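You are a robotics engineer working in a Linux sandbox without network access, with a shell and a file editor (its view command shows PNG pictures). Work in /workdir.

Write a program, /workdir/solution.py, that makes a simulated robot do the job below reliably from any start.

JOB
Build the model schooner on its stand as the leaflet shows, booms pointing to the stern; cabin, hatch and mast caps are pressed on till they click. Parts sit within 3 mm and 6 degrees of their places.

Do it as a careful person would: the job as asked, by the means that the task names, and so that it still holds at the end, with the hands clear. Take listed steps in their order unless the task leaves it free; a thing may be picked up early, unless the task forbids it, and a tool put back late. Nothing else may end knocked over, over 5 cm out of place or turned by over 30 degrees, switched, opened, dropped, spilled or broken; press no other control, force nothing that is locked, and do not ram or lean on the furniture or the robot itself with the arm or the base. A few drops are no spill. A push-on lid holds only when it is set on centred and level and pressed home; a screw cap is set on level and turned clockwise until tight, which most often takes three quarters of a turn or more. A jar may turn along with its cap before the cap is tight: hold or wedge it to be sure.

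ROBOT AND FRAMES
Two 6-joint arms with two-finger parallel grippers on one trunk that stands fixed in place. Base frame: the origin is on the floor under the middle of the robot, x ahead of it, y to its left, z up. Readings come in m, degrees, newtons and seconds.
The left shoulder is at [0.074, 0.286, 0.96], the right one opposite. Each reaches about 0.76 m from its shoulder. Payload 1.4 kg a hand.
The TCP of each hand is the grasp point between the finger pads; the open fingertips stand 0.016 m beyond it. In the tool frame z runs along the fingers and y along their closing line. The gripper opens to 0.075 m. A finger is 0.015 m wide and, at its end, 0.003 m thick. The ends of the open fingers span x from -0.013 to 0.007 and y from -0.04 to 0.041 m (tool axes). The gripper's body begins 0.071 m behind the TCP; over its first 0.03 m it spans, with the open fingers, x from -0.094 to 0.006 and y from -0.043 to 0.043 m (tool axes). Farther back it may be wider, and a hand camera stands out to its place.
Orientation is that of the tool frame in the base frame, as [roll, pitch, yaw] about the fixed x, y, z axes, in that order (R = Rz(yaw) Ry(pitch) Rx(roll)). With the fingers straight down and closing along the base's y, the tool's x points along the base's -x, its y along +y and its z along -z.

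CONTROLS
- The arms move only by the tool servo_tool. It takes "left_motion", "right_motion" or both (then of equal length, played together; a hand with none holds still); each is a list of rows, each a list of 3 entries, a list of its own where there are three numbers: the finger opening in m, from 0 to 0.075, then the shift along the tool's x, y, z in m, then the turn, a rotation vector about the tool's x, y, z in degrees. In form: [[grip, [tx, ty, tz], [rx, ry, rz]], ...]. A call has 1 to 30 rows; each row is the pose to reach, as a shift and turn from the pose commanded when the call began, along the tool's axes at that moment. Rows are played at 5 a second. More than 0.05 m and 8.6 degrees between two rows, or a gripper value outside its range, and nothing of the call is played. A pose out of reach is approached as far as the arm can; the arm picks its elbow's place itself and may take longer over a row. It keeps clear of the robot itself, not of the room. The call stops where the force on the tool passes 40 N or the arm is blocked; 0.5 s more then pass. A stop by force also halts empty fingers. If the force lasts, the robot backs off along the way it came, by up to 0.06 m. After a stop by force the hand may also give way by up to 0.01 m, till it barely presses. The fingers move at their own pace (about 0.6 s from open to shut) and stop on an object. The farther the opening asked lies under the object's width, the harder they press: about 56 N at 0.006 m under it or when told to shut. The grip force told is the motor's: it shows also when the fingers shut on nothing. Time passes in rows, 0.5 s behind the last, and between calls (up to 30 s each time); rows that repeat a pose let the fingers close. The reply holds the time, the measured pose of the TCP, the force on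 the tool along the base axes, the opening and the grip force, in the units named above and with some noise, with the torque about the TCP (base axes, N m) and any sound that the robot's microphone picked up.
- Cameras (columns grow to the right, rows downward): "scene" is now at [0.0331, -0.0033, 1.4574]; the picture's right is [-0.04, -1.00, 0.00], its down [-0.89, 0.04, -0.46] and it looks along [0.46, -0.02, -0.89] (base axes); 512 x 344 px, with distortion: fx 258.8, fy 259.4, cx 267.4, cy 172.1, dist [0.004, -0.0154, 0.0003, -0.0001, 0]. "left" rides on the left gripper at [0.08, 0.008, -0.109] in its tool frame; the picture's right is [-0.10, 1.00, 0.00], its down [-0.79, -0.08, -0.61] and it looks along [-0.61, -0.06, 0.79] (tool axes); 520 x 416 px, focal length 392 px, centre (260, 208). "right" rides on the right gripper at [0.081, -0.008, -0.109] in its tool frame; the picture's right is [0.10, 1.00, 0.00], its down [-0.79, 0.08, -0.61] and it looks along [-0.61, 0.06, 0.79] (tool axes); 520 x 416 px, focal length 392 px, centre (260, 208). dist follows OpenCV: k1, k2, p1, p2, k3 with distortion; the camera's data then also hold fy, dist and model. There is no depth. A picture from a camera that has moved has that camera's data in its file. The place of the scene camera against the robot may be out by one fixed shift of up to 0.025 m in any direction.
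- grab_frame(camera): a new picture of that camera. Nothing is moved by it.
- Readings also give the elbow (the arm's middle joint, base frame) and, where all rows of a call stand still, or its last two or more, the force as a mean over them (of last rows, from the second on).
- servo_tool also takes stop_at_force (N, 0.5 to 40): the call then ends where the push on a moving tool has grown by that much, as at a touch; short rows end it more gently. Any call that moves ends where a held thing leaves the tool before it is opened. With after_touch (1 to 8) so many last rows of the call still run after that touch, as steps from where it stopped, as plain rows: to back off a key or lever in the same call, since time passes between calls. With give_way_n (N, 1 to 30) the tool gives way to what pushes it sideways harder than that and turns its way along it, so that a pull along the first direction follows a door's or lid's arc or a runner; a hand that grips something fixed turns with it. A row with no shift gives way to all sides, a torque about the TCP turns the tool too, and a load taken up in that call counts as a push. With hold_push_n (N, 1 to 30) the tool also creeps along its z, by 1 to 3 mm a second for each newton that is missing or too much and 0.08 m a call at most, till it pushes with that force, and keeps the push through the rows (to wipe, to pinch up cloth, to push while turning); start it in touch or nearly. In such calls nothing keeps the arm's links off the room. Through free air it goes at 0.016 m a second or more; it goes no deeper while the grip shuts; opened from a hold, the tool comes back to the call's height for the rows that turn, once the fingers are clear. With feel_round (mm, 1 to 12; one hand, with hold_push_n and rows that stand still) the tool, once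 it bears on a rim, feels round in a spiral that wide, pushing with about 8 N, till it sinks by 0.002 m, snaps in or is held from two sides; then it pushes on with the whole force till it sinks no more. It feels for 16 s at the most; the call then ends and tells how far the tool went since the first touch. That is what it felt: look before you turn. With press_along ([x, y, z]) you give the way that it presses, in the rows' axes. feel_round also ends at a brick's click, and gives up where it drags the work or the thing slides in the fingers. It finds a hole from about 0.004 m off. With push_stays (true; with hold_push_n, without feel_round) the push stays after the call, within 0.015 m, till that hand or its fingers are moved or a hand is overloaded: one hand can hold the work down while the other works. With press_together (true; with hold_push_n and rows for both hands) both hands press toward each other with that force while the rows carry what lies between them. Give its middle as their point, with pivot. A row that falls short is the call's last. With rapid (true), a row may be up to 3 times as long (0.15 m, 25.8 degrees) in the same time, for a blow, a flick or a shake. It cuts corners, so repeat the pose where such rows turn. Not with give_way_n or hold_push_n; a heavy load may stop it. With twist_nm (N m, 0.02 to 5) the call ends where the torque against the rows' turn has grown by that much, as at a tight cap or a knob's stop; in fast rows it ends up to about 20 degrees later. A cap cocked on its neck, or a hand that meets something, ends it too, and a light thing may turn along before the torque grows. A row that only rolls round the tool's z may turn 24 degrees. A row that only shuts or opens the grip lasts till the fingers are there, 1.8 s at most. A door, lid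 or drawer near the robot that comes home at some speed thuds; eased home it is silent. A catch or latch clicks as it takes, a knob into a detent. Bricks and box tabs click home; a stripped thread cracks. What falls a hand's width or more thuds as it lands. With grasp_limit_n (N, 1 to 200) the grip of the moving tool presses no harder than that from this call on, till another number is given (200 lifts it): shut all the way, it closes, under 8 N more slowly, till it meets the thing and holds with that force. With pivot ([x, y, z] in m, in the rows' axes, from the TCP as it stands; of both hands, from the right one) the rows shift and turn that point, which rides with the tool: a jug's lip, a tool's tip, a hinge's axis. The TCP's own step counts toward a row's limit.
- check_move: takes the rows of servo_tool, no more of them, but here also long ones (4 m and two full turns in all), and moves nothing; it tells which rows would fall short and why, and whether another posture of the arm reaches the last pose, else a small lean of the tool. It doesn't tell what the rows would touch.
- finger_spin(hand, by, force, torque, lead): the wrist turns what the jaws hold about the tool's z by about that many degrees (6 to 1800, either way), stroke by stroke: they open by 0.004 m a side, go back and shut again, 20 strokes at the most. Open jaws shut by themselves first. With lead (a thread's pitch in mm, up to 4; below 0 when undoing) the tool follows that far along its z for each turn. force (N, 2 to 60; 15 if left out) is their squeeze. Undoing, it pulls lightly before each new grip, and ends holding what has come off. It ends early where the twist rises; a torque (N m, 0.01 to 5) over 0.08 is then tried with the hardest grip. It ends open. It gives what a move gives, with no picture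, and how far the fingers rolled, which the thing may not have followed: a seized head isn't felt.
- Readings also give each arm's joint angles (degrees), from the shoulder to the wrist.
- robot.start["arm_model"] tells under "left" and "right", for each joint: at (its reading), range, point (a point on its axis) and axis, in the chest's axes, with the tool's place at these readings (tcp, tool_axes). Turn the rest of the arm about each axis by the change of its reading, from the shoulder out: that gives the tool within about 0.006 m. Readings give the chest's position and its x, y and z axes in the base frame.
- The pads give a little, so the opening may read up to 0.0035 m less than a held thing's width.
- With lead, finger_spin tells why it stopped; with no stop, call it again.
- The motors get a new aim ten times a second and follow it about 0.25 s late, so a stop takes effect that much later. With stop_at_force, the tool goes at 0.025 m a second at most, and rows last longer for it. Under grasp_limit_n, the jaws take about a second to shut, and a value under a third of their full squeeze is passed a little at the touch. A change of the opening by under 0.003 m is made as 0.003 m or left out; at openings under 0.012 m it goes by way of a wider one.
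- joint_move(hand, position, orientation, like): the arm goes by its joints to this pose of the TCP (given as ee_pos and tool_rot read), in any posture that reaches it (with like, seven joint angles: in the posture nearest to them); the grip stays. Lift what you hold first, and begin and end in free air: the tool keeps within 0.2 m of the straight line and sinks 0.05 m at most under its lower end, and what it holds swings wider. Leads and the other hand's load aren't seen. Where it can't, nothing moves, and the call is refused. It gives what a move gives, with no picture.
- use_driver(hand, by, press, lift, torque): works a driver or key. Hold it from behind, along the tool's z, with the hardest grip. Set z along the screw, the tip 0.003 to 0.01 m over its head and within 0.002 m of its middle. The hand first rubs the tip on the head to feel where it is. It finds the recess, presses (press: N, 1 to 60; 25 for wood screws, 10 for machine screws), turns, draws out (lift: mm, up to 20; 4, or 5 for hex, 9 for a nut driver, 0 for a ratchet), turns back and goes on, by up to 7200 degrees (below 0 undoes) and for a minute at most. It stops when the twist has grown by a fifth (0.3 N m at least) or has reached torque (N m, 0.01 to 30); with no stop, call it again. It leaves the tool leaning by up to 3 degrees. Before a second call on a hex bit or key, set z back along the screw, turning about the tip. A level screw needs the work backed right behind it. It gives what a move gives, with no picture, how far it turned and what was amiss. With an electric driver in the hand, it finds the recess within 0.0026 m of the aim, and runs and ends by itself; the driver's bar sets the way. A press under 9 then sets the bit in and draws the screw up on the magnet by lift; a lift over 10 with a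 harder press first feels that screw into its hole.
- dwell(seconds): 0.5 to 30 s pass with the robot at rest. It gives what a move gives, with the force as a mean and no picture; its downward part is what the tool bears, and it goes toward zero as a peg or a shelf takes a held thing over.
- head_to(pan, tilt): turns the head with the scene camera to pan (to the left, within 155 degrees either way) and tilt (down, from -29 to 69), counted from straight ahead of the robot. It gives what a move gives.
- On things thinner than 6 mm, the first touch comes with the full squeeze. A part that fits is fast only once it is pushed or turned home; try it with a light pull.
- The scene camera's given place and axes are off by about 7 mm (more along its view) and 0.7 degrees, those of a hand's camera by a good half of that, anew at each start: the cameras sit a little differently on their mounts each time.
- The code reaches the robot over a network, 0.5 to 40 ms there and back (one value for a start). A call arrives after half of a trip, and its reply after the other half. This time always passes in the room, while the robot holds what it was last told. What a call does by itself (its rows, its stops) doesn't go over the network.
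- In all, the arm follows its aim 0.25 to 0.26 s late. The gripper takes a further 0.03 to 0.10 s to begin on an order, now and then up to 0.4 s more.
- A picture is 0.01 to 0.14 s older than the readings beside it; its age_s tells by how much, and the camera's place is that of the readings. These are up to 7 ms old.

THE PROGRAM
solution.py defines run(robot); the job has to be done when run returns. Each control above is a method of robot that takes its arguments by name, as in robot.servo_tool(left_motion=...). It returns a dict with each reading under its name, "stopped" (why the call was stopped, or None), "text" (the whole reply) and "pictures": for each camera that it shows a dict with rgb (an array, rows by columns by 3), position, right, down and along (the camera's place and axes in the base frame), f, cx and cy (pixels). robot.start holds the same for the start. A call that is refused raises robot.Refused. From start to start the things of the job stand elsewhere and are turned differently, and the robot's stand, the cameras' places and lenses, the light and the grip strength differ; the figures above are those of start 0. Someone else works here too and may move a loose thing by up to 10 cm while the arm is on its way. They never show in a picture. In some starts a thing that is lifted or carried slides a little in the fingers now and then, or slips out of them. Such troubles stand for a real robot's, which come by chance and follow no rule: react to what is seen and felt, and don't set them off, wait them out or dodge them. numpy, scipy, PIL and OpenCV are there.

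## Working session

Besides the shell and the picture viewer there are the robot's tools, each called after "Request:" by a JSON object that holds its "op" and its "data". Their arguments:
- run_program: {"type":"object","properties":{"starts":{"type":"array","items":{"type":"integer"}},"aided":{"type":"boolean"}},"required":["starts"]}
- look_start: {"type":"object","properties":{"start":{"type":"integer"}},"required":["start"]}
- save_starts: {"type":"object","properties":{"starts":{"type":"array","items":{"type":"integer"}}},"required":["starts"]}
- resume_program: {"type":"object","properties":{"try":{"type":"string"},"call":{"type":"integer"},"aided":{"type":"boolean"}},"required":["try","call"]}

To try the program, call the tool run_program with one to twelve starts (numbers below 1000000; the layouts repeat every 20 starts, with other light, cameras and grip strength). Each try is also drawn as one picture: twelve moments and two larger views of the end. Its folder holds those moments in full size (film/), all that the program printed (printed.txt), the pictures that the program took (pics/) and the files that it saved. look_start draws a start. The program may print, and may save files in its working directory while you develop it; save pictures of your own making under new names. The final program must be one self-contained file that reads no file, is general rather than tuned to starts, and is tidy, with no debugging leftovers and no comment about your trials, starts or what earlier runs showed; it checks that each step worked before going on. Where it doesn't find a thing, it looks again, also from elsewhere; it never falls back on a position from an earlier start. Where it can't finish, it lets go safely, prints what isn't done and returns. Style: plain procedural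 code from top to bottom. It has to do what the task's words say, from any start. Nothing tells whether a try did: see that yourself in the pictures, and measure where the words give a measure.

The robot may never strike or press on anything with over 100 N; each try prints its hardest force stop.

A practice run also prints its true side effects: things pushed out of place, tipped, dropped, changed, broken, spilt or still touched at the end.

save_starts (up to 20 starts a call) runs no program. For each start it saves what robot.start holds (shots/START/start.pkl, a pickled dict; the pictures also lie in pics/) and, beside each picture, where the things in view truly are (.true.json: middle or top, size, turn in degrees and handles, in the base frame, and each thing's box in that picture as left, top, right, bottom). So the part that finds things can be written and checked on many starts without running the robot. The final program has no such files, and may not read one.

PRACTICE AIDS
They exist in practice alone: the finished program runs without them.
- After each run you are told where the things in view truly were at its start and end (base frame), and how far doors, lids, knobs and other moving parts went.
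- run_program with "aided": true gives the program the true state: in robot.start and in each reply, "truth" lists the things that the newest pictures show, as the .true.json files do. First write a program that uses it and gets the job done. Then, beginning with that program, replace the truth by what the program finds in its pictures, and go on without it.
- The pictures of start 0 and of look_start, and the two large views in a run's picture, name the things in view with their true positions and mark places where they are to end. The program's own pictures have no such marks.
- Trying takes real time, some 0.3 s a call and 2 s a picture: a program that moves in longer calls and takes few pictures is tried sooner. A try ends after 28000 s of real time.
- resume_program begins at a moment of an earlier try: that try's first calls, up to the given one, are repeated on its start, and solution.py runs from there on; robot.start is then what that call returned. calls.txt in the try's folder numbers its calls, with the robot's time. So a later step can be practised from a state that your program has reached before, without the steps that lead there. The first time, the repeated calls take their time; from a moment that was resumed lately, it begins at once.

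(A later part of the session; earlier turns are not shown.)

```bash
cd /workdir && cat src/g_find.py
```

```text
# ---------------------------------------------------------------- finding things

BIG = ("stand", "red plank", "blue plank", "yellow plank", "tray", "deck", "keel", "leaflet", "white plank")
FLAT = (*PLANKS, "tray", "stand")
FACING = ("tray", "leaflet")
LOOK_ALIKES = ("cask", "helm", "cap")


def plan_view(eye, pitch, area):
    """A view from this place straight down on an area of the table, with that much of it to a pixel."""
    view = Record(pose=frame(eye, np.diag([1, -1, -1])), focal=(eye[2] - TABLE) / pitch, blockers=[], pitch=pitch,
                  centre=np.array([eye[0] - area[0, 0], area[1, 1] - eye[1]]) / pitch, size=(np.ptp(area, axis=0) / pitch).astype(int))
    view.places = on_level(view, np.dstack(np.meshgrid(*map(np.arange, view.size))), TABLE)
    return view


MAP = plan_view(Z * 1000, 2 * MM, np.array([(0.14, -0.72), (0.96, 0.72)]))


def paint(image, view, points, value):
    """Fills the outline of these points in an image of the view."""
    points = points[(points - view.pose[:3, 3]) @ view.pose[:3, 2] > 0.015]
    if len(points):
        cv2.fillConvexPoly(image, cv2.convexHull(project(view, points).round().astype(np.int32)), value)
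    return image


def flat_tops():
    """The corners and the colour of each known top that a part may lie on, the lowest first."""
    tops = [(carry(pose_of(thing), thing.shape.solids[0].points), thing.shape.solids[0].colour) for thing in world.things if thing.name in FLAT]
    return sorted(tops, key=lambda top: top[0][:, 2].max())


def ground_map():
    heights = np.full(MAP.size[::-1], TABLE, np.float32)
    for corners, _ in flat_tops():
        paint(heights, MAP, corners, corners[:, 2].max())
    return np.dstack([MAP.places[..., :2], heights])


def coverage(view, places):
    """How well a hand's view shows each of these places, from 0 to 1."""
    free = np.ones(view.size[::-1], np.float32)
    free[[0, -1]] = free[:, [0, -1]] = 0
    for shape, pose in view.blockers:
        for solid in shape.solids[any(shape is SHAPES[name] for name in FLAT):]:
            paint(free, view, carry(pose, solid.points if shape.solids[1:] else shape.cloud), 0)
    rays = view.pose[:3, 3] - places
    distance = lengths(rays)
    return (pixels_at(cv2.erode(free, np.ones((7, 7))), project(view, places))
            * np.clip((0.7 - distance) / 0.35, 0, 1) * np.clip((rays[..., 2] / distance - 0.35) / 0.35, 0, 1))


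def colour_heat(views, name):
    """For each cell of the map, how much a spot of the part's colours stands out there in these views."""
    shape = SHAPES[name]
    colours = np.array([solid.colour for solid in shape.solids])[shape.skin[:, 6].astype(int)]
    colours = [colour for colour in set(colours) if np.mean(colours == colour) > 0.15]
    places = ground_map() + Z * (0.04 if name == "large gaff" else 0.009)
    under = [(cv2.dilate(paint(np.zeros(MAP.size[::-1]), MAP, corners, 3), np.ones((9, 9))), colour) for corners, colour in flat_tops()]
    total, ground, weight = np.zeros((3, *MAP.size[::-1]), np.float32)
    for view in views:
        shown = coverage(view, places)
        cells = shown > 0
        pixels = pixels_at(view.image, project(view, places))[cells]
        own = sum(likeness(pixels, colour) for colour in colours)
        rest = likeness(pixels, "table") + likeness(pixels, "pale wood")
        for mask, colour in under:
            rest[mask[cells] > 0] += 3 * likeness(pixels[mask[cells] > 0], colour)
        total[cells] += shown[cells] * own / (own + rest + 0.02)
        ground[cells] += shown[cells] * rest / (own + rest + 0.02)
        weight += shown
    width = np.sort(np.ptp(shape.corners, axis=0))[1].clip(0, 0.03) / MAP.pitch
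    spot, round_it, on_table = (cv2.GaussianBlur(values, (0, 0), blur) / (cv2.GaussianBlur(weight, (0, 0), blur) + 0.3)
                                for values, blur in ((total, 0.3 * width), (total, 1.5 * width), (ground, 12)))
    return (spot - round_it) * np.clip(2 * on_table, 0.3, 1)


def yaws_for(name, count):
    yaws = wrap(np.arange(count) * 2 * np.pi / count)
    return yaws[abs(yaws) < 40 * DEG] if name in FACING else yaws


def outline_heat(view, name):
    """For each cell of the map, how well a big thing that stands there, turned in the best way, goes with the view."""
    pixels = project(view, MAP.places)
    area = np.vstack([MAP.places[((pixels > 0) & (pixels < view.size)).all(2)], view.pose[:3, 3]])[:, :2]
    shape, level = SHAPES[name], plan_view(view.pose[:3, 3], 3 * MM, np.array([area.min(0) - 0.03, area.max(0) + 0.03]))
    pixels = project(view, level.places)
    shown = cv2.erode(np.float32(((pixels > 0) & (pixels < view.size)).all(2)), np.ones((5, 5)))
    image, half = pixels_at(view.image, pixels), int(1.6 * shape.radius / level.pitch) + 2
    for other, pose in view.blockers:
        if other is not SHAPES["tray"] and other is not SHAPES["leaflet"]:
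            paint(shown, level, carry(pose, other.solids[0].points), 0)
    field = np.dstack([*edge_field(image, 1.2), colour_share(image, shape.solids[0].colour)]) * cv2.erode(shown, np.ones((4, 4)))[..., None]
    field = np.pad(field, ((half, half), (half, half), (0, 0)))
    place = on_level(level, np.argwhere(shown).mean(0)[::-1], TABLE) if shown.any() else level.places[0, 0]
    wide, heat = Record(**vars(level) | dict(centre=level.centre + 1000, size=level.size + 2000)), 0
    for yaw in yaws_for(name, 90):
        pose, kernel = resting(name, turn(Z * yaw), place), np.zeros((2 * half + 1, 2 * half + 1, 4), np.float32)
        edges, skin = visible_edges(shape, pose, wide), visible_skin(shape, pose, wide)[0]
        (u, v), (x, y) = (np.clip(p - project(wide, place) + half + 0.5, 0, 2 * half).astype(int).T for p in (edges.pixels, skin))
        a, b = edges.normals.T
        np.add.at(kernel[..., :3], (v, u), ([a * a - 0.3, 2 * a * b, b * b - 0.3] * edges.weights).T / (edges.weights.sum() + 1))
        np.add.at(kernel[..., 3], (y, x), 0.2 / max(len(skin), 1))
        heat = np.maximum(heat, cv2.matchTemplate(field, kernel, cv2.TM_CCORR))
    return pixels_at(np.pad(heat, 1), project(level, MAP.places) + 1)


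def peaks_in(heat, count, apart):
    """The places of the highest peaks of a map."""
    places = []
    while len(places) < count and heat.max() > 0.04:
        places.append(MAP.places[tuple(peak_of(heat)[::-1])])
        cv2.circle(heat, peak_of(heat), int(apart / MAP.pitch), 0, -1)
    return places


def grounds_near(place, name):
    """The levels that a part may rest on at this place."""
    u, v = project(MAP, place).astype(int)
    return [TABLE] if name in BIG else np.unique(ground_map()[max(v - 4, 0):v + 5, max(u - 4, 0):u + 5, 2].round(3))


def likely_poses(view, name, place, within):
    """The resting poses near a place whose edges and colours go best with the view."""
    shape, bare, found = SHAPES[name], Record(**vars(view) | dict(blockers=[])), []
    scale = view.focal / norm(view.pose[:3, 3] - place)
    reach, blur = int(within * scale) + 2, max(1.2, shape.radius * scale / 45)
    squares = windows(edge_field(view.image, blur), reach)
    shares = {colour: windows([colour_share(view.image, colour) - 0.4], reach) for colour in {solid.colour for solid in shape.solids}}
    for rest, ground in itertools.product(rests_of(name), grounds_near(place, name)):
        count = 1 if name in ROUND and abs(rest[2, 2]) > 0.999 else int(np.clip(2 * shape.radius * scale / blur, 24, 72))
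        merits, poses = [], []
        for yaw in yaws_for(name, count):
            pose = resting(name, turn(Z * yaw) @ rest, np.array([*place[:2], ground]))
            edges, (pixels, colours) = visible_edges(shape, pose, bare), visible_skin(shape, pose, bare)
            skip, middle = 1 + len(pixels) // 50, carry(pose, shape.centre)
            (u, v), colours = pixels[::skip].round().astype(int).T, colours[::skip]
            scores = edge_scores(squares, edges) - 0.12 * edges.weights.sum() + 0.2 * skip * sum(
                shares[colour][v[colours == colour], u[colours == colour]].sum((0, 1)) for colour in set(colours))
            merits.append(scores.max())
            poses.append(shifted(pose, on_level(view, project(view, middle) + peak_of(scores) - reach, middle[2]) - middle))
        tops = np.flatnonzero((merits >= np.roll(merits, 1)) & (merits >= np.roll(merits, -1)))
        found += [(merits[k], poses[k]) for k in sorted(tops, key=merits.__getitem__)[-2:]]
    return [pose for _, pose in sorted(found, key=lambda each: -each[0])[:8]]


def sunk_by(points, things):
    """How deep these points are in the things or in the table."""
    return -min([points[:, 2].min() - TABLE] + [clearance(shape, carry(inverse(pose), points)).min() for shape, pose in placed(things)])


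def is_taken(name, pose):
    """Whether a known thing is in this place already."""
    core = carry(pose, (SHAPES[name].skin[:, :3] + SHAPES[name].centre) / 2)
    return sunk_by(core, [thing for thing in world.things if name in BIG or thing.name not in FLAT]) > MM


def sightings(view, name, place, within):
    """Fits of a thing of this name near a place, the best first."""
    shape, doubt = SHAPES[name], spread((3, 3, 1 + 9 * (view.camera is world.head)), (0.7, 0.7, 6))
    fits = [rate(fit_shape(shape, pose, view, doubt, (3, 2, 2)), shape, view) for pose in likely_poses(view, name, place, within)]
    return sorted(fits, key=lambda fit: -fit.merit)


def lies_otherwise(view, thing):
    """Whether a small loose part suits the view much better with another side up."""
    if thing.name in BIG or thing.socket or thing not in view.fits:
        return False
    fits = sightings(aim_view(view, [thing]), thing.name, middle_of(thing), 0.015)
    same = [fit.merit for fit in (view.fits[thing], *fits) if fit.pose[2, :3] @ pose_of(thing)[2, :3] > 0.8]
    return any(fit.merit > 1.15 * max([0, *same]) + 8 for fit in fits)


def candidates(views, name, wanted):
    """Fits of what looks most like a thing of this name in the wanted cells of the map, the best first."""
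    fits, shape, radius = [], SHAPES[name], SHAPES[name].radius
    for view in views:
        view.blockers = view.robot + placed(world.things)
    if name in BIG:
        for view in views:
            for place in peaks_in(outline_heat(view, name) * wanted, 3, 0.04):
                fits += sightings(view, name, place, 0.012)[:1]
    else:
        for place in peaks_in(colour_heat(views, name) * wanted, 6, np.clip(1.3 * radius, 0.015, 0.03)):
            shown = {view: coverage(view, place[None, None] + Z * 0.02).item() for view in views}
            seen = [fit for view in sorted(views, key=shown.get)[-2:] if shown[view] > 0.3 * max(shown.values())
                    for fit in sightings(view, name, place, 0.008 + 0.5 * radius)[:1]]
            if seen:
                fits.append(max(seen, key=lambda fit: fit.merit))
                fits[-1].score = np.mean([fit.score for fit in seen]) - 0.1 * (len(seen) < 2)
    for place in tray_stations(name):
        seen = [rate(fit_shape(shape, pose_of(place), view, spread(1.5, 2), (3, 2, 2)), shape, view) for view in views]
        fits += sorted((fit for fit in seen if fit.count > 20 and fit.score > 0.7), key=lambda fit: fit.score)[-1:]
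    return sorted((fit for fit in fits if fit.score > 0.45 and not is_taken(name, fit.pose)), key=lambda fit: -fit.score)


def joint_fit(name, pose, views, leaning):
    """The pose near this one that suits all the views; a leaning thing may be tilted and raised."""
    shape, slack = SHAPES[name], spread(0.5, 0.5)
    doubt, guess = spread((3, 3, 4 if leaning else 0.5), (12, 12, 8) if leaning else (1.5, 1.5, 8)), pose
    for reaches in ((5, 3), (3, 2)):
        parts = [evidence(fit_shape(shape, pose, view, doubt, reaches), pose, slack) for view in views]
        information = np.linalg.inv(doubt) + sum(part[0] for part in parts)
        pose = nudged(pose, np.linalg.solve(information, sum(part[1] for part in parts) + np.linalg.solve(doubt, step_between(pose, guess))))
    fits = [rate(fit_shape(shape, pose, view, slack, (2,)), shape, view) for view in views]
    support, score, merit, count = np.mean([(fit.support, fit.score, fit.merit, fit.count) for fit in fits], 0)
    unlikely = 0.04 * leaning + 25 * max(0, sunk_by(carry(pose, shape.cloud), world.things) - 1.2 * MM) * (not socket_at(name, pose))
    return Record(name=name, pose=pose, doubt=np.linalg.inv(information) + slack, support=support, score=score, merit=merit - unlikely * count)


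def inspect(name, pose):
    """Looks closely, from two sides, at what seems to be a thing in this pose, and takes note of what it is."""
    probe, views = Record(shape=SHAPES[name], local=pose, parent=None), []
    middle = middle_of(probe)
    for _ in range(2):
        arm = go_to_see([probe], middle, 0.18 + 1.2 * probe.shape.radius, [view.pose[:3, 3] for view in views], placed([probe]))
        views += [look(arm)] if arm else []
    names = [other for other in (LOOK_ALIKES if name in LOOK_ALIKES else [name]) if is_missing(other)]
    fits = [joint_fit(other, fit.pose, views, leaning) for other in names for view in views
            for fit in sightings(view, other, middle, 0.015)[:5] for leaning in (False, True)[:1 + (other not in FACING + ("stand",))]]
    fits += [joint_fit(name, pose, views, False)] if views and socket_at(name, pose) else []
    fits = sorted((fit for fit in fits if not is_taken(fit.name, fit.pose)), key=lambda fit: -fit.merit)
    say_fits(name, pose, fits, views)  #D
    lenience = 0.04 * min(world.sought.count(name) + (name == "helm"), 3)
    if fits and fits[0].score > 0.6 - lenience and fits[0].support > 0.33 - 0.6 * lenience:
        back = inverse(views[-1].pose)
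        thing = add_thing(fits[0].name, back @ fits[0].pose, both(back[:3, :3]) @ fits[0].doubt @ both(back[:3, :3]).T, views[-1].camera)
        attach(thing, None)
        thing.socket, thing.confirmed = socket_at(thing.name, pose_of(thing)), True


def socket_at(name, pose):
    return next((place for place in tray_stations(name) if norm(pose_of(place)[:3, 3] - pose[:3, 3]) < 0.004 and pose[2, 2] > 0.95), None)


def is_missing(name):
    return len(named(name)) < 1 + (name in ROUND)


def survey(wanted, most):
    """Pictures from the hands that together show the wanted cells of the map."""
    places, need, views = ground_map()[::12, ::12], wanted[::12, ::12].astype(float), []
    for arm in world.arms.values():
        reachable = lengths(places - arm.parent.local[:3, 3]) < 0.8
        own, postures = need * reachable * (places[..., 1] * SIDE[arm.name] > -0.08), []
        while not load_of(arm) and len(postures) < most and own.sum() > 0.08 * wanted[::12, ::12].sum() / most + 1:
            targets = world.random.choice(places.reshape(-1, 3), 30, p=own.ravel() / own.sum())
            options = [q for target in targets for q in itertools.islice(view_postures(arm, target, 0.37, 40, 40), 2)]
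            posture = first_free(arm, sorted(options, key=lambda q: -(coverage(view_from(arm, q), places) * own).sum()))
            if posture is None:
                break
            left = 1 - 0.8 * coverage(view_from(arm, posture), places)
            own, need, postures = own * left, need * left, postures + [posture]
        while postures:
            arm.opening = OPEN
            travel(arm, postures.pop(span(np.array(postures), arm.q).argmin()))
            views.append(look(arm))
            say("survey", None, views[-1])  #D
    return views


def cells_near(things, distance):
    """The cells of the map within that distance of the area that these things span."""
    inside = paint(np.zeros(MAP.size[::-1], np.uint8), MAP, np.vstack([carry(pose, shape.corners) for shape, pose in placed(things)]), 1)
    return cv2.distanceTransform(1 - inside, cv2.DIST_L2, 5) * MAP.pitch <= distance


def find(names, views, wanted):
    """Finds the missing things of these names among what the views show of the wanted cells."""
    for name in names:
        for fit in candidates(views, name, wanted) if views and is_missing(name) else ():
            if is_missing(name) and not is_taken(name, fit.pose):
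                inspect(name, fit.pose)
```

```bash
cd /workdir && cat src/e_world.py
```

```text
# ---------------------------------------------------------------- what is known: one Kalman filter over all poses

world = Record()
ARM_ERRORS = np.array([[1.5, 1.5, 1.5, 4, 2.5, 2.5],  # joint offsets in degrees
                       [0.01, 0.05, 0.1, 0.8, 1.5, 2],  # flex in degrees per newton metre
                       [0.03, 0.03, 0.02, 0.03, 0.03, 0.03],  # backlash
                       [0.08, 0.08, 0.08, 0.14, 0.14, 0.14]]) * DEG  # a rest that drifts with the posture
USUAL_ERRORS = np.array([[0, 0, 0, -1, 0, 0], [0, 0.03, 0.03, 0.5, 0.9, 0.6], [-0.148, -0.055, -0.02, 0, -0.04, -0.035], [0] * 6]) * DEG
MOUNT_DOUBT = spread((3.5, 3.5, 7.5), 0.4)


def add_node(name, local, doubt, parent=None, **more):
    """A pose that rides on its parent's; the filter holds its error as a nudge along the parent's axes."""
    slots = len(world.covariance) + np.arange(len(doubt))
    world.covariance = block_diag(world.covariance, doubt)
    world.nodes.append(Record(name=name, local=local, parent=parent, slots=slots, effect=np.eye(6), **more))
    return world.nodes[-1]


def pose_of(node):
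    return ORIGIN if node is None else pose_of(node.parent) @ node.local


def slopes_of(node, point):
    """How the filter's unknowns nudge the node about this point, along the base axes."""
    slopes = np.zeros((6, len(world.covariance)))
    while node is not None:
        above = pose_of(node.parent)
        slopes[:, node.slots] = lever(point - carry(above, node.local[:3, 3])) @ both(above[:3, :3]) @ node.effect
        node = node.parent
    return slopes


def doubt_between(node, reference, point):
    slopes = slopes_of(node, point) - slopes_of(reference, point)
    return slopes @ world.covariance @ slopes.T


def learn(node, reference, information, pull):
    """Takes in a measurement of the node against the reference: its information and its pull on the node."""
    point = pose_of(node)[:3, 3]
    slopes = slopes_of(node, point) - slopes_of(reference, point)
    shared = world.covariance @ slopes.T
    gain = shared @ np.linalg.inv(np.eye(6) + information @ slopes @ shared)
    change = gain @ pull
    world.covariance -= gain @ information @ shared.T
    world.covariance = (world.covariance + world.covariance.T) / 2
    for each in world.nodes:
        if each.name in HANDS:
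            each.errors += change[each.slots].reshape(4, 6)
            update_arm(each)
        else:
            each.local = nudged(each.local, change[each.slots])


def attach(node, parent):
    """From now on the node rides on this parent."""
    pose, above = pose_of(node), pose_of(parent)
    change = np.eye(len(world.covariance))
    change[node.slots] = both(above[:3, :3].T) @ (slopes_of(node, pose[:3, 3]) - slopes_of(parent, pose[:3, 3]))
    world.covariance = change @ world.covariance @ change.T
    node.parent, node.local = parent, inverse(above) @ pose


def loosen(node, doubt, about=None):
    """Allows for an unknown nudge of the node, given along the axes and about the origin of a pose."""
    about = pose_of(node) if about is None else about
    into = both(pose_of(node.parent)[:3, :3].T) @ lever(pose_of(node)[:3, 3] - about[:3, 3]) @ both(about[:3, :3])
    world.covariance[np.ix_(node.slots, node.slots)] += into @ doubt @ into.T


def shake(arm):
    """Allows for an arm being less well known than it seemed."""
    world.covariance[arm.slots[:6], arm.slots[:6]] += (0.25 * ARM_ERRORS[0]) ** 2


def reset(node, parent, local, doubt):
    world.covariance[node.slots, :] = world.covariance[:, node.slots] = 0
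    world.covariance[np.ix_(node.slots, node.slots)] = doubt
    node.parent, node.local = parent, local


def error_terms(arm, q):
    return np.array([np.ones(6), joint_effects(q)[1], np.where(arm.forward, 1, -1), np.ones(6)])


def update_arm(arm):
    """The true joint angles and tool pose that follow from the arm's reading."""
    arm.q = arm.reading + (arm.errors * arm.terms).sum(0)
    arm.local = link_poses(np.eye(4), arm.q)[6]


def note_reading(arm, tool):
    reading = joints_for(SHOULDERS[arm.name], tool)
    moved, arm.reading = norm(reading - arm.reading), reading
    kept, drift = np.exp(-moved / (30 * DEG)) * (0.95 if moved > 0.3 * DEG else 1), arm.slots[18:]
    arm.errors[3] *= kept
    world.covariance[drift, :] *= kept
    world.covariance[:, drift] *= kept
    world.covariance[drift, drift] += (1 - kept ** 2) * ARM_ERRORS[3] ** 2
    arm.terms = error_terms(arm, reading)
    update_arm(arm)
    arm.effect = np.tile(joint_effects(arm.q)[0], 4) * arm.terms.ravel()


def read_tool(reply, hand):
    return frame(reply[hand + "_ee_pos"], Rotation.from_euler("xyz", reply[hand + "_tool_rot"], degrees=True).as_matrix())


def note_reply(reply):
    for hand, arm in world.arms.items():
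        note_reading(arm, read_tool(reply, hand))
        arm.width = reply[hand + "_width"]
    return reply


def begin(robot):
    vars(world).update(robot=robot, covariance=np.zeros((0, 0)), nodes=[], things=[], lost=[], arms={}, fitted={},
                       fixtures={"platform": PLATFORM}, reserved=[], tried=[], sought=[], head=None, failures=0, random=np.random.default_rng(1))
    for hand in HANDS:
        tool = read_tool(robot.start, hand)
        base = add_node("shoulder", shifted(SHOULDERS[hand], (-0.005, 0, 0.003)), spread(14, 0.15))
        arm = add_node(hand, np.eye(4), np.diag(ARM_ERRORS.ravel() ** 2), base, errors=USUAL_ERRORS.copy(),
                       reading=joints_for(SHOULDERS[hand], tool), command=tool, opening=OPEN, synced=False,
                       forward=np.ones(6, bool), trim=np.zeros(6), trims=0)
        axes = both(camera_mount(hand)[:3, :3])
        arm.camera = add_node("camera", camera_mount(hand), axes @ MOUNT_DOUBT @ axes.T, arm, casts=[],
                              given=inverse(tool) @ make_view(robot.start["pictures"][hand]).pose)
        world.arms[hand] = arm
    note_reply(robot.start)


def add_thing(name, local, doubt, parent=None, socket=None):
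    """A thing of the kit; its socket is the hole or pin that it is in or on, and misses counts the views that lacked it."""
    world.things.append(add_node(name, local, doubt, parent, shape=SHAPES[name], socket=socket, misses=0,
                                 confirmed=False, clicked=False))
    return world.things[-1]


def forget(thing):
    world.lost.append(Record(name=thing.name, shape=thing.shape, local=pose_of(thing), parent=None))
    world.things = [other for other in world.things if not rides_on(other, thing)]
    world.fitted = {seat: part for seat, part in world.fitted.items() if part in world.things}


def named(name):
    return [thing for thing in world.things if thing.name == name]


def rides_on(node, other):
    return node is not None and (node is other or rides_on(node.parent, other))


def middle_of(thing):
    return carry(pose_of(thing), thing.shape.centre)


def arm_bodies(arm, q=None, opening=None):
    """An arm's bodies as (shape, pose) pairs: fingers, palm, motor, links and camera."""
    poses = link_poses(arm.parent.local, arm.q if q is None else q)
    return (gripper(poses[6], arm.width if opening is None else opening) + [(MOTOR, poses[6])]
            + [(shape, poses[link]) for link, shape in LINKS.items()] + [(CAMERA_STALK[arm.name], poses[6])])


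def placed(things):
    return [(thing.shape, pose_of(thing)) for thing in things]


def snapshot():
    return world.covariance.copy(), [(node, node.local, vars(node).get("errors", np.zeros(0)).copy()) for node in world.nodes]


def restore(saved):
    world.covariance = saved[0].copy()
    for node, local, errors in saved[1]:
        node.local = local
        if node.name in HANDS:
            node.errors = errors.copy()
            update_arm(node)


# ---------------------------------------------------------------- looking

def aim_view(view, without=()):
    """Gives the view its present pose and all that may block its sight."""
    view.pose = pose_of(view.camera)
    view.robot = [body for arm in world.arms.values() for body in arm_bodies(arm)[:3 if view.camera is arm.camera else None]]
    view.blockers = view.robot + placed(thing for thing in world.things if thing not in without)
    return view


def balance(view):
    """Takes the camera's colour cast out of a view; it is learnt from the bare table."""
    places = box(np.linspace(0.25, 0.6, 15), np.linspace(-0.45, 0.45, 40), [TABLE])
    pixels = project(view, places[in_sight(view, places)])
    if len(pixels) > 50 and len(view.camera.casts) < 7:
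        view.camera.casts.append(np.median(-np.diff(np.log(pixels_at(view.image, pixels[None])[0] + 12)), 0) - PALETTE["table"][:2])
    red, blue = np.median(view.camera.casts, 0).clip(-0.12, 0.12) if view.camera.casts else (0, 0)
    view.image = (view.image + 12) * np.exp(np.float32([-red, 0, blue])) - 12
    return view


def take_picture(arm):
    view = make_view(world.robot.grab_frame(camera=arm.name)["pictures"][arm.name])
    note_reading(arm, view.pose @ inverse(arm.camera.given))
    view.camera = arm.camera
    return balance(aim_view(view))


def scene_picture():
    view = make_view(world.robot.grab_frame(camera="scene")["pictures"]["scene"])
    world.head = view.camera = world.head or add_node("head", view.pose, spread(15, 0.8), casts=[])
    return balance(aim_view(view))


def fit_noise(view, shape, pose, edges):
    """The error that a fit can't know of; most of it is in the distance from the camera, the more so the narrower the outline."""
    middle, noise = carry(pose, shape.centre), spread(0.08, 0.2)
    outward = dots(edges.pixels, edges.normals)
    width = norm(outward - edges.normals @ np.linalg.lstsq(edges.normals, outward, rcond=None)[0]) / len(outward) ** 0.5
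    noise[:3, :3] += np.clip(0.3 / (width + 1), 0.006, 0.025) ** 2 * np.outer(middle - view.pose[:3, 3], middle - view.pose[:3, 3])
    return lever(pose[:3, 3] - middle) @ noise @ lever(pose[:3, 3] - middle).T


def evidence(fit, pose, noise, trust=1.0):
    """A fit's information and its pull on this pose, weakened by that noise."""
    damping = trust * np.linalg.inv(np.eye(6) + trust * fit.information @ noise)
    return damping @ fit.information, damping @ (fit.pull + fit.information @ step_between(pose, fit.pose))


def slid(view, pose, shape, pixels):
    """The pose shifted by that many pixels in the picture."""
    distance = (carry(pose, shape.centre) - view.pose[:3, 3]) @ view.pose[:3, 2]
    return shifted(pose, view.pose[:3, :2] @ pixels * distance / view.focal)


def search_starts(view, shape, pose, root, edges, moves, reach):
    """Poses to start a fit from: stepped along the doubt that changes the outline most, then slid to suit the picture."""
    shifts = np.linalg.lstsq(edges.normals, moves, rcond=0.05)[0]
    _, sizes, modes = np.linalg.svd((moves - edges.normals @ shifts) / len(moves) ** 0.5, full_matrices=False)
    pixels = np.dstack(np.meshgrid(*[np.arange(-reach, reach + 1)] * 2))
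    unlikely = dots(pixels @ np.linalg.inv(shifts @ shifts.T + 4 * np.eye(2)), pixels)
    count, found = min(int(sizes[0]), 7), []
    for amount in np.arange(-count, count + 1) * 2.5 / max(count, 1):
        turned = nudged(pose, root @ modes[0] * amount)
        turned = slid(view, turned, shape, -shifts @ modes[0] * amount)
        scores = shift_scores(view, visible_edges(shape, turned, view), reach) - 0.004 * (unlikely + amount ** 2)
        found.append((scores.max(), amount, slid(view, turned, shape, peak_of(scores) - reach)))
    return [start for _, _, start in sorted(found, reverse=True)[:3]]


def measure(view, thing):
    """Fits a thing where it is expected. Returns the fit, or None where too little of it is in sight."""
    aim_view(view, [thing])
    shape, pose = thing.shape, pose_of(thing)
    edges = visible_edges(shape, pose, view)
    if edges.weights.sum() < 10:
        return None
    noise = fit_noise(view, shape, pose, edges)
    doubt = doubt_between(thing, view.camera, pose[:3, 3]) + noise
    root = np.linalg.cholesky(doubt)
    moves = edge_slopes(view, pose, shape.points[edges.index], edges.normals) @ root
    reach = int(min(3 * lengths(moves).max() + 2, 80))
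    starts = [pose] + (search_starts(view, shape, pose, root, edges, moves, reach) if reach > 7 else [])
    fits = [rate(fit_shape(shape, pose, view, doubt, (min(reach, 6), 3, 2) if reach > 3 else (3, 2), start), shape, view) for start in starts]
    for fit in fits:
        fit.surprise = norm(np.linalg.solve(root, step_between(pose, fit.pose))) ** 2
    fit = max(fits, key=lambda fit: fit.score - 0.004 * fit.surprise)
    fit.good = fit.surprise < 40 and fit.support > 0.22 and fit.score > np.interp(reach, (5, 25), (0.4, 0.6 + 4 / (fit.count + 10)))
    if fit.good:
        learn(thing, view.camera, *evidence(fit, pose, noise, 0.3))
    return fit


def measure_all(view, things):
    """Measures these things, the plainest first. An unsure camera tries several to begin with and keeps the best outcome."""
    amounts = {thing: visible_edges(thing.shape, pose_of(thing), aim_view(view, [thing])).weights.sum() for thing in things}
    order = [thing for thing in sorted(amounts, key=amounts.get, reverse=True) if amounts[thing] >= 10]
    unsure = [thing for thing in order if np.trace(doubt_between(thing, view.camera, middle_of(thing))[:3, :3]) > 0.008 ** 2]
    before, outcomes = snapshot(), []
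    for first in unsure[:4] or order[:1]:
        restore(before)
        fits = {thing: measure(view, thing) for thing in sorted(order, key=lambda thing: thing is not first)}
        fits = {thing: fit for thing, fit in fits.items() if fit}
        outcomes.append((sum(fit.score * fit.count for fit in fits.values() if fit.good), len(outcomes), fits, snapshot()))
    _, _, fits, after = max(outcomes, default=(0, 0, {}, before))
    restore(after)
    return fits


def mean_score(fits):
    scores = [fit.count * (fit.score if fit.good else min(fit.score, 0.5)) for fit in fits.values()]
    return sum(scores) / max(1, sum(fit.count for fit in fits.values()))


def measure_or_allow(view, things, mishaps):
    """Measures these things, and again with each mishap allowed for if they don't suit the view well.

    A mishap is a slip, an arm that is off, or both, and the gain by which it has to suit the view better.
    Returns the fits, and whether a mishap is taken to have happened."""
    before = snapshot()
    fits, after, happened = measure_all(view, things), snapshot(), False
    for slip, arm, gain in mishaps:
        if fits and mean_score(fits) < 1.2 - 3 * gain:
            restore(before)
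            if slip:
                loosen(*slip)
            if arm:
                shake(arm)
            wider = measure_all(view, things)
            amount = sum(fit.count for fit in wider.values() if fit.good)
            if amount and mean_score(wider) > mean_score(fits) + gain * (1 + (30 if slip else 130) / amount):
                log("  slipped", slip and slip[0].name, arm and "ARM", round(mean_score(fits), 2), round(mean_score(wider), 2), step_between(dict((n, l) for n, l, _ in after[1])[things[0]], things[0].local) * (1000, 1000, 1000, 57, 57, 57))  #D
                fits, after, happened = wider, snapshot(), True
            restore(after)
    return fits, happened


def study(view, *slips):
    """Measures all that a view shows. An arm may be off, and each slip, (thing, doubt, about), may have happened."""
    groups = [[thing for thing in world.things if rides_on(thing, slip[0]) and not any(rides_on(thing, later[0]) for later in slips[k + 1:])]
              for k, slip in enumerate(slips)]
    steady = [thing for thing in world.things if thing.name != "leaflet" and not any(thing in group for group in groups)]
    view.fits, _ = measure_or_allow(view, steady, [(None, view.camera.parent, 0.22)])
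    for slip, group in zip(slips, groups):
        before, holder = pose_of(slip[0]), slip[0].parent
        mishaps = [(slip, None, 0.15 if holder is view.camera.parent and slip[0].name not in BIG else 0.05)]
        if holder is other_arm(view.camera.parent):
            mishaps.append((slip, holder, 0.15))
        fits, slipped = measure_or_allow(view, group, mishaps)
        view.fits |= fits
        if slipped and slip[0].name == "stand" and norm(step_between(before, pose_of(slip[0]))[:3]) > 2 * MM:
            shake(view.camera.parent)
    view.fields = {}
    for thing, fit in view.fits.items():
        thing.misses = 0 if fit.good else thing.misses + (fit.count > 20 and fit.score < 0.4)
    return aim_view(view)


def look(arm, *slips):
    return study(take_picture(arm), *slips)


def shows(view, thing):
    return thing in view.fits and bool(view.fits[thing].good)


def lacks(view, thing):
    return thing in view.fits and view.fits[thing].count > 20 and view.fits[thing].score < 0.3


def calibrate_mount(arm):
    """Finds the camera's place on its hand from the outline of the open fingers. Returns the view."""
    view, tool, fits = take_picture(arm), pose_of(arm), []
    view.blockers, into = [(PALM, tool)], lever(tool[:3, 3] - view.pose[:3, 3]) @ both(view.pose[:3, :3])
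    for distance in np.arange(-20, 21, 4) * MM:
        start = shifted(tool, view.pose[:3, 2] * distance)
        shift = peak_of(shift_scores(view, visible_edges(OPEN_FINGERS, start, view), 48)) - 48
        start = shifted(start, view.pose[:3, :2] @ shift * 0.13 / view.focal)
        fits.append(fit_shape(OPEN_FINGERS, tool, view, into @ MOUNT_DOUBT @ into.T, (10, 6, 3, 2, 2), start))
    fit = max(fits, key=lambda fit: fit.support)
    log("  mount", arm.name, round(fit.support, 2), step_between(tool, fit.pose)[:3] * 1000)  #D
    if fit.support > 0.56:
        learn(arm, arm.camera, *evidence(fit, tool, spread(0.25, 0.2)))
    return aim_view(view)
```

```bash
cd /workdir && cat src/b_parts.py; sed -n 238,252p src/h_plan.py
```

```text
# ---------------------------------------------------------------- the kit, in mm; x points to the bow

TABLE = 0.74
TRAY_TOP = TABLE + 24 * MM
STATIONS = np.array([0, 0.076, 0.162, 0.293, 0.48, 0.631, 0.736, 0.818, 0.893, 1])
BEAMS = np.array([0.557, 0.712, 0.849, 0.962, 1, 0.967, 0.856, 0.689, 0.459, 0.034])
STERN_PIN, MAIN_MAST, FORE_MAST = -72.0, -36.0, 40.0
KEEL_LEVEL, PIN_TOP, COLLAR, GAFF_LEVEL, MAST_TOP = 27, 107.2, 26.3, 28.2, 128
MAST_PIVOT = frame(-Z * 5 * MM)
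PIN_HOLES = [(STERN_PIN, 0, 3.9, 16), (0, 0, 2.9, 16)]
MAST_HOLES = [(MAIN_MAST, 0, 3.9, 16), (FORE_MAST, 0, 3.9, 16)]
PEG_HOLES = [(-114.5, 0, 2.95, 4), (66, 12, 2.7, 16), (66, -12, 2.7, 16), (91, 0, 2.95, 4), (112, 0, 2.95, 4)]
PLANKS = {  # underside and top as (stern, length, beam), thickness, colour, holes
    "keel": ((-91, 150.6, 17.6), (-100, 179.7, 26.1), 12, "black", PIN_HOLES),
    "red plank": ((-100.5, 179.5, 26), (-111, 209.8, 42.9), 12, "red", PIN_HOLES),
    "white plank": ((-111.5, 209.9, 43.1), (-120.4, 234, 52.7), 12, "white", PIN_HOLES),
    "yellow plank": ((-119.9, 232.6, 51.5), (-127.1, 251.1, 56.2), 12, "yellow", PIN_HOLES),
    "blue plank": ((-126.8, 249.8, 55.3), (-132.3, 264.2, 58.4), 12, "blue", PIN_HOLES + MAST_HOLES),
    "deck": ((-132.3, 264.1, 58.6), (-133.8, 268, 59), 10, "pale wood", PIN_HOLES + MAST_HOLES + PEG_HOLES),
}
ROUND_PEG = (lathe([(-9, 1.7), (-8, 2.45), (0, 2.45)]), "wood")
SQUARE_PEG = (square([(-8.8, 2.5), (0, 2.6)]), "wood")
TRAY_HOLES = [(0, 0, 3.9, 16), (0, -55, 3.9, 16), (0, -120, 2.95, 4), (-140, 0, 2.95, 4), (-195, -5, 2.95, 4),
              (-140, -45, 2.7, 16), (-140, -90, 2.7, 16)]
TRAY_PINS = [(-65, -160), (-65, -70)]


def hole_marks(holes, level):
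    return [ring_mark((x, y, level), radius, Z, corners) for x, y, radius, corners in holes]


def plank_shape(underside, top, thickness, colour, holes):
    outline = [(stern + t * length, side * b * beam / 2, z) for t, b in zip(STATIONS, BEAMS) for side in (-1, 1)
               for (stern, length, beam), z in ((underside, 0), (top, thickness))]
    return make_shape([(np.array(outline), colour)], hole_marks(holes, thickness), step=4)


def house_shape(length, width, height, roof, walls, top, hole, portholes=()):
    """A deckhouse whose roof stands out all round, with the hole for a pin in its underside."""
    bodies = [(box((1 - length / 2, length / 2 - 1), (0.9 - width / 2, width / 2 - 0.9), (0, height - roof)), walls),
              (box((-length / 2, length / 2), (-width / 2, width / 2), (height - roof, height)), top)]
    marks = [ring_mark((x, side * (width / 2 - 0.9), 8.5), 2.4, side * Y) for x in portholes for side in (1, -1)]
    return make_shape(bodies, marks + [ring_mark((0, 0, 0), hole, -Z)])


def cloth(corners):
    return np.array([(x, y, z) for x, z in corners for y in (-1.1, 1.1)]), "cloth"


def gaff_shape(boom, peak, height):
    bodies = [(lathe([(0, 6.85), (77.6, 6.85)]), "cloth"), cloth([(-5, 4), (-boom, 4), (-peak, height), (-5, 72)]),
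              (rod((-6, 0, 3.4), (-boom - 1, 0, 3.4), 1.3), "wood"), (rod((-6, 0, 72.4), (-peak, 0, height), 1.85), "wood")]
    return make_shape(bodies, [ring_mark((0, 0, 77.6), 4), ring_mark((0, 0, 0), 4, -Z)], step=2.5)


def helm_shape():
    spokes = [10.8 * np.array((0, np.cos(a), np.sin(a))) for a in np.arange(4) * 45 * DEG]
    wheel = [(rod((-7.6, 0, 12.4) - spoke, (-7.6, 0, 12.4) + spoke, 0.7), "brass") for spoke in spokes]
    wheel.append((lathe([(-8.6, 7), (-8, 7.6), (-7.2, 7.6), (-6.6, 7)])[:, (2, 1, 0)] + (0, 0, 12.4), "brass"))
    shape = make_shape([(square([(0, 5.4), (16.4, 5.4)]), "wood"), SQUARE_PEG, *wheel], step=1.5)
    shape.shares *= np.where(shape.owners < 2, 1, 0.4 * (shape.kinds == 0))
    return shape


SHAPES = {name: plank_shape(*sizes) for name, sizes in PLANKS.items()} | {
    "stand": make_shape([(box((-105.2, 93.4), (-41.8, 41.8), (0, 14.5)), "dark wood")]
                        + [(lathe([(14.5, 7.6), (KEEL_LEVEL, 7.6)], (x, 0)), "brass") for x in (STERN_PIN, 0)]
                        + [(lathe([(KEEL_LEVEL, r), (105.3, r), (PIN_TOP, r - 1.4)], (x, 0)), "wood")
                           for x, r in ((STERN_PIN, 3.8), (0, 2.75))], step=3),
    "tray": make_shape([(np.vstack([box((-272, 22), (-180, 30), (-24, 0)), box((-275, 25), (-177, 27), (-24, 0))]), "pale wood")]
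                       + [(lathe([(0, 3.5), (27, 3.5)], pin), "wood") for pin in TRAY_PINS], hole_marks(TRAY_HOLES, 0), step=5),
    "cabin": house_shape(37.8, 33.5, 17.8, 2.5, "white", "red", 3.7, (-8, 8)),
    "hatch": house_shape(27.5, 31.3, 12.8, 1.8, "green", "green", 2.9),
    "bowsprit": make_shape([(np.vstack([box((-11.9, 12.5), (-5.05, 5.05), (0, 9.9)), box((56,), (-2.55, 2.55), (0, 9.9))]), "white"),
                            SQUARE_PEG], step=1.5),
    "cask": make_shape([(lathe([(0, 5.7), (3.7, 6.85), (13, 6.85), (16.7, 5.7)]), "dark wood"), ROUND_PEG], step=1.5),
    "helm": helm_shape(),
    "mast": make_shape([(lathe([(0, 6.25), (COLLAR, 6.25)]), "wood"), (lathe([(-21, 2.7), (-19.5, 3.75), (0, 3.75)]), "wood"),
                        (lathe([(COLLAR, 3.75), (MAST_TOP - 1.7, 3.75), (MAST_TOP - 0.3, 2.4)]), "wood")]),
    "jib": make_shape([(square([(0, 5.3), (25, 5.3)]), "wood"), SQUARE_PEG, cloth([(-27.9, 24.9), (54.5, 24.9), (-33.6, 112)]),
                       (rod((-28.3, 0, 23.2), (55.1, 0, 23.2), 1.2), "wood")], step=2.5),
    "small gaff": gaff_shape(58, 43, 94.8),
    "large gaff": gaff_shape(88, 65.3, 103.8),
    "cap": make_shape([(lathe([(0, 7.3), (7.1, 7.3), (11.4, 7), (14.6, 3.3)]), "brass")], [ring_mark((0, 0, 0), 3.9, -Z)], step=1.5),
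}
SHAPES["leaflet"] = make_shape([(box((0, 2), (-212, 212), (1, 301)) @ turn(Y * 30.5 * DEG).T, "white")], step=10)
RESTS = {  # the ways a part lies on a flat top besides upright, as roll and pitch in degrees
    "cask": [(0, 93), (180, 0)], "cap": [(0, 90)], "helm": [(0, -90), (0, 90), (90, 21), (-90, 21)], "mast": [(0, 91.5)],
    "bowsprit": [(0, 9), (90, 3), (-90, 3), (180, 0)], "jib": [(93, 0), (-93, 0)],
    "cabin": [(86, 0), (0, 86), (180, 0)], "hatch": [(85, 0), (0, 85), (180, 0)],
    "small gaff": [(90, -4), (-90, -4)], "large gaff": [(90, -3), (-90, -3)]}
NEVER_UPRIGHT = ("helm", "bowsprit", "mast", "jib")
ROUND = ("cask", "cap", "mast")
SEATS = {  # part, what it sits on, where on that, how far it slides on or in, and the step of the leaflet
    name: (name, "stand", (0, 0, KEEL_LEVEL + 12 * k), PIN_TOP - KEEL_LEVEL - 12 * k, 2 + k) for k, name in enumerate(PLANKS)} | {
    "cabin": ("cabin", "deck", (STERN_PIN, 0, 10), 11, 8), "hatch": ("hatch", "deck", (0, 0, 10), 11, 8),
    "helm": ("helm", "deck", (-114.5, 0, 10), 9, 9), "bowsprit": ("bowsprit", "deck", (112, 0, 10), 9, 9),
    "port cask": ("cask", "deck", (66, 12, 10), 9, 9), "starboard cask": ("cask", "deck", (66, -12, 10), 9, 9),
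    "main mast": ("mast", "deck", (MAIN_MAST, 0, 10), 21, 10), "foremast": ("mast", "deck", (FORE_MAST, 0, 10), 21, 10),
    "large gaff": ("large gaff", "main mast", (0, 0, GAFF_LEVEL), MAST_TOP - GAFF_LEVEL, 11),
    "small gaff": ("small gaff", "foremast", (0, 0, GAFF_LEVEL), MAST_TOP - GAFF_LEVEL, 11), "jib": ("jib", "deck", (91, 0, 10), 9, 11),
    "main cap": ("cap", "main mast", (0, 0, MAST_TOP - 8), 8, 12), "fore cap": ("cap", "foremast", (0, 0, MAST_TOP - 8), 8, 12)}
CLICKING = ("cabin", "hatch", "cap")
BORES = {"mast": 3.9, "cask": 2.7, "helm": 2.95, "bowsprit": 2.95, "jib": 2.95}


def rests_of(name):
    return [turn(Y * pitch * DEG) @ turn(X * roll * DEG) for roll, pitch in [(0, 0)] * (name not in NEVER_UPRIGHT) + RESTS.get(name, [])]


def resting(name, axes, place):
    """The pose of a part, turned that way, whose middle is over this place on a flat top."""
    shape = SHAPES[name]
    return frame(place - (*(axes @ shape.centre)[:2], (shape.corners @ axes[2]).min()), axes)



def in_the_yard(name, pose, site, share=1.0):
    """Whether a thing lying there is in the way of the ship, or too near it to be picked up."""
    margin = share * (0.014 if name in PLANKS else 0.04)
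    return apart((SHAPES[name], pose), (yard_of(name), site), margin) < margin


def room_map(bodies):
    """For each cell of the map, how far it is outside of the ground that these bodies cover, or less than nothing."""
    covered = np.zeros(MAP.size[::-1], np.uint8)
    for shape, pose in bodies:
        paint(covered, MAP, carry(pose, shape.corners), 1)
    return (cv2.distanceTransform(1 - covered, cv2.DIST_L2, 5) - cv2.distanceTransform(covered, cv2.DIST_L2, 5)) * MAP.pitch
```

```bash
cd /workdir && ls; ls -d tries/* runs/* 2>/dev/null | tail -40; cat seg.sh; cat summ.py
```

```text
__pycache__
again.py
build.sh
bun2.py
bun3.py
bun4.py
bundle.py
cal1.py
cal2.py
cal3.py
cl.py
dev.py
devlog.py
diag.py
draw.py
dry.sh
dry_solution.py
ds.sh
e1.py
e2.py
e3.py
e_tmp.py
ed.py
ev2.py
exp.py
exp2.py
exp3.py
exp4.py
exp5.py
exp6.py
exp7.py
exp8.py
extra_models.py
fake.py
fake0.py
fake1.py
fin.py
fitg.py
jl.py
kin.py
kin_test.py
lg.py
lib0.py
model.py
mont.py
moves.py
oracle.py
pd.py
pics
pk.py
rect.py
rep.py
replay.py
rot.py
rp.py
runs
seg.sh
sh.py
short.py
shots
show.py
shv.py
sl.py
solution.py
src
src_v1
src_v2
src_v3
src_v4
src_v5
src_v6
st.py
start0
summ.py
t1.py
t10.py
t11.py
t12.py
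t13.py
t14.py
t15.py
t16.py
t17.py
t18.py
t19.py
t2.py
t20.py
t21.py
t22.py
t23.py
t24.py
t25.py
t26.py
t27.py
t28.py
t29.py
t3.py
t30.py
t31.py
t32.py
t33.py
t34.py
t35.py
t36.py
t37.py
t4.py
t40.py
t41.py
t42.py
t43.py
t44.py
t45.py
t46.py
t5.py
t50.py
t51.py
t52.py
t6.py
t60.py
t61.py
t62.py
t7.py
t70.py
t71.py
t72.py
t73.py
t74.py
t75.py
t76.py
t77.py
t78.py
t79.py
t8.py
t80.py
t81.py
t82.py
t83.py
t84.py
t85.py
t86.py
t87.py
t88.py
t89.py
t9.py
t90.py
t91.py
t92.py
top.py
tr.py
tx.py
upto.py
v
wmap.py
runs/015_start149
runs/015_start152
runs/015_start154
runs/015_start156
runs/015_start157
runs/015_start159
runs/016_start160
runs/016_start161
runs/016_start162
runs/016_start164
runs/016_start165
runs/016_start166
runs/016_start170
runs/016_start171
runs/016_start173
runs/016_start175
runs/016_start176
runs/016_start178
runs/017_start180
runs/017_start181
runs/017_start183
runs/017_start184
runs/017_start185
runs/017_start186
runs/017_start187
runs/017_start188
runs/017_start189
runs/017_start190
runs/017_start193
runs/017_start198
runs/018_start202
runs/018_start204
runs/018_start207
runs/018_start211
runs/018_start212
runs/018_start214
runs/018_start215
runs/018_start216
runs/018_start217
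runs/018_start219
#!/bin/bash
# seg.sh RUN t0 t1 : printed lines between two clock times
awk -v a=$2 -v b=$3 '{if ($1+0>0) t=$1+0; if (t>=a && t<=b) print}' runs/$1/printed.txt | grep -v "survey\|TROUBLE $" | sed 's/  */ /g' | cut -c1-${4:-140}
"""summ.py RUN : per seat time and troubles"""
import sys,glob,re,collections
for f in sorted(glob.glob('runs/%s*/printed.txt'%sys.argv[1])):
    out=[];t0=0;tr=collections.Counter()
    for l in open(f):
        if l.startswith('Trouble:'): tr[re.sub(r'the |there is ','',l[9:].strip())[:40]]+=1
        m=re.match(r'\s*(\d+) (FITTED|SKIPPED|site) ?(.*)',l)
        if m:
            t=int(m[1]);out.append('%s%s %d%s'%('SKIP ' if m[2]=='SKIPPED' else '',m[3][:9] if m[2]!='site' else 'site',t-t0,' '+str(dict(tr)).replace("'",'').replace('"','') if tr else ''));t0=t;tr.clear()
    print('==',f[5:-12],t0,'; '.join(out),'END',dict(tr))
```

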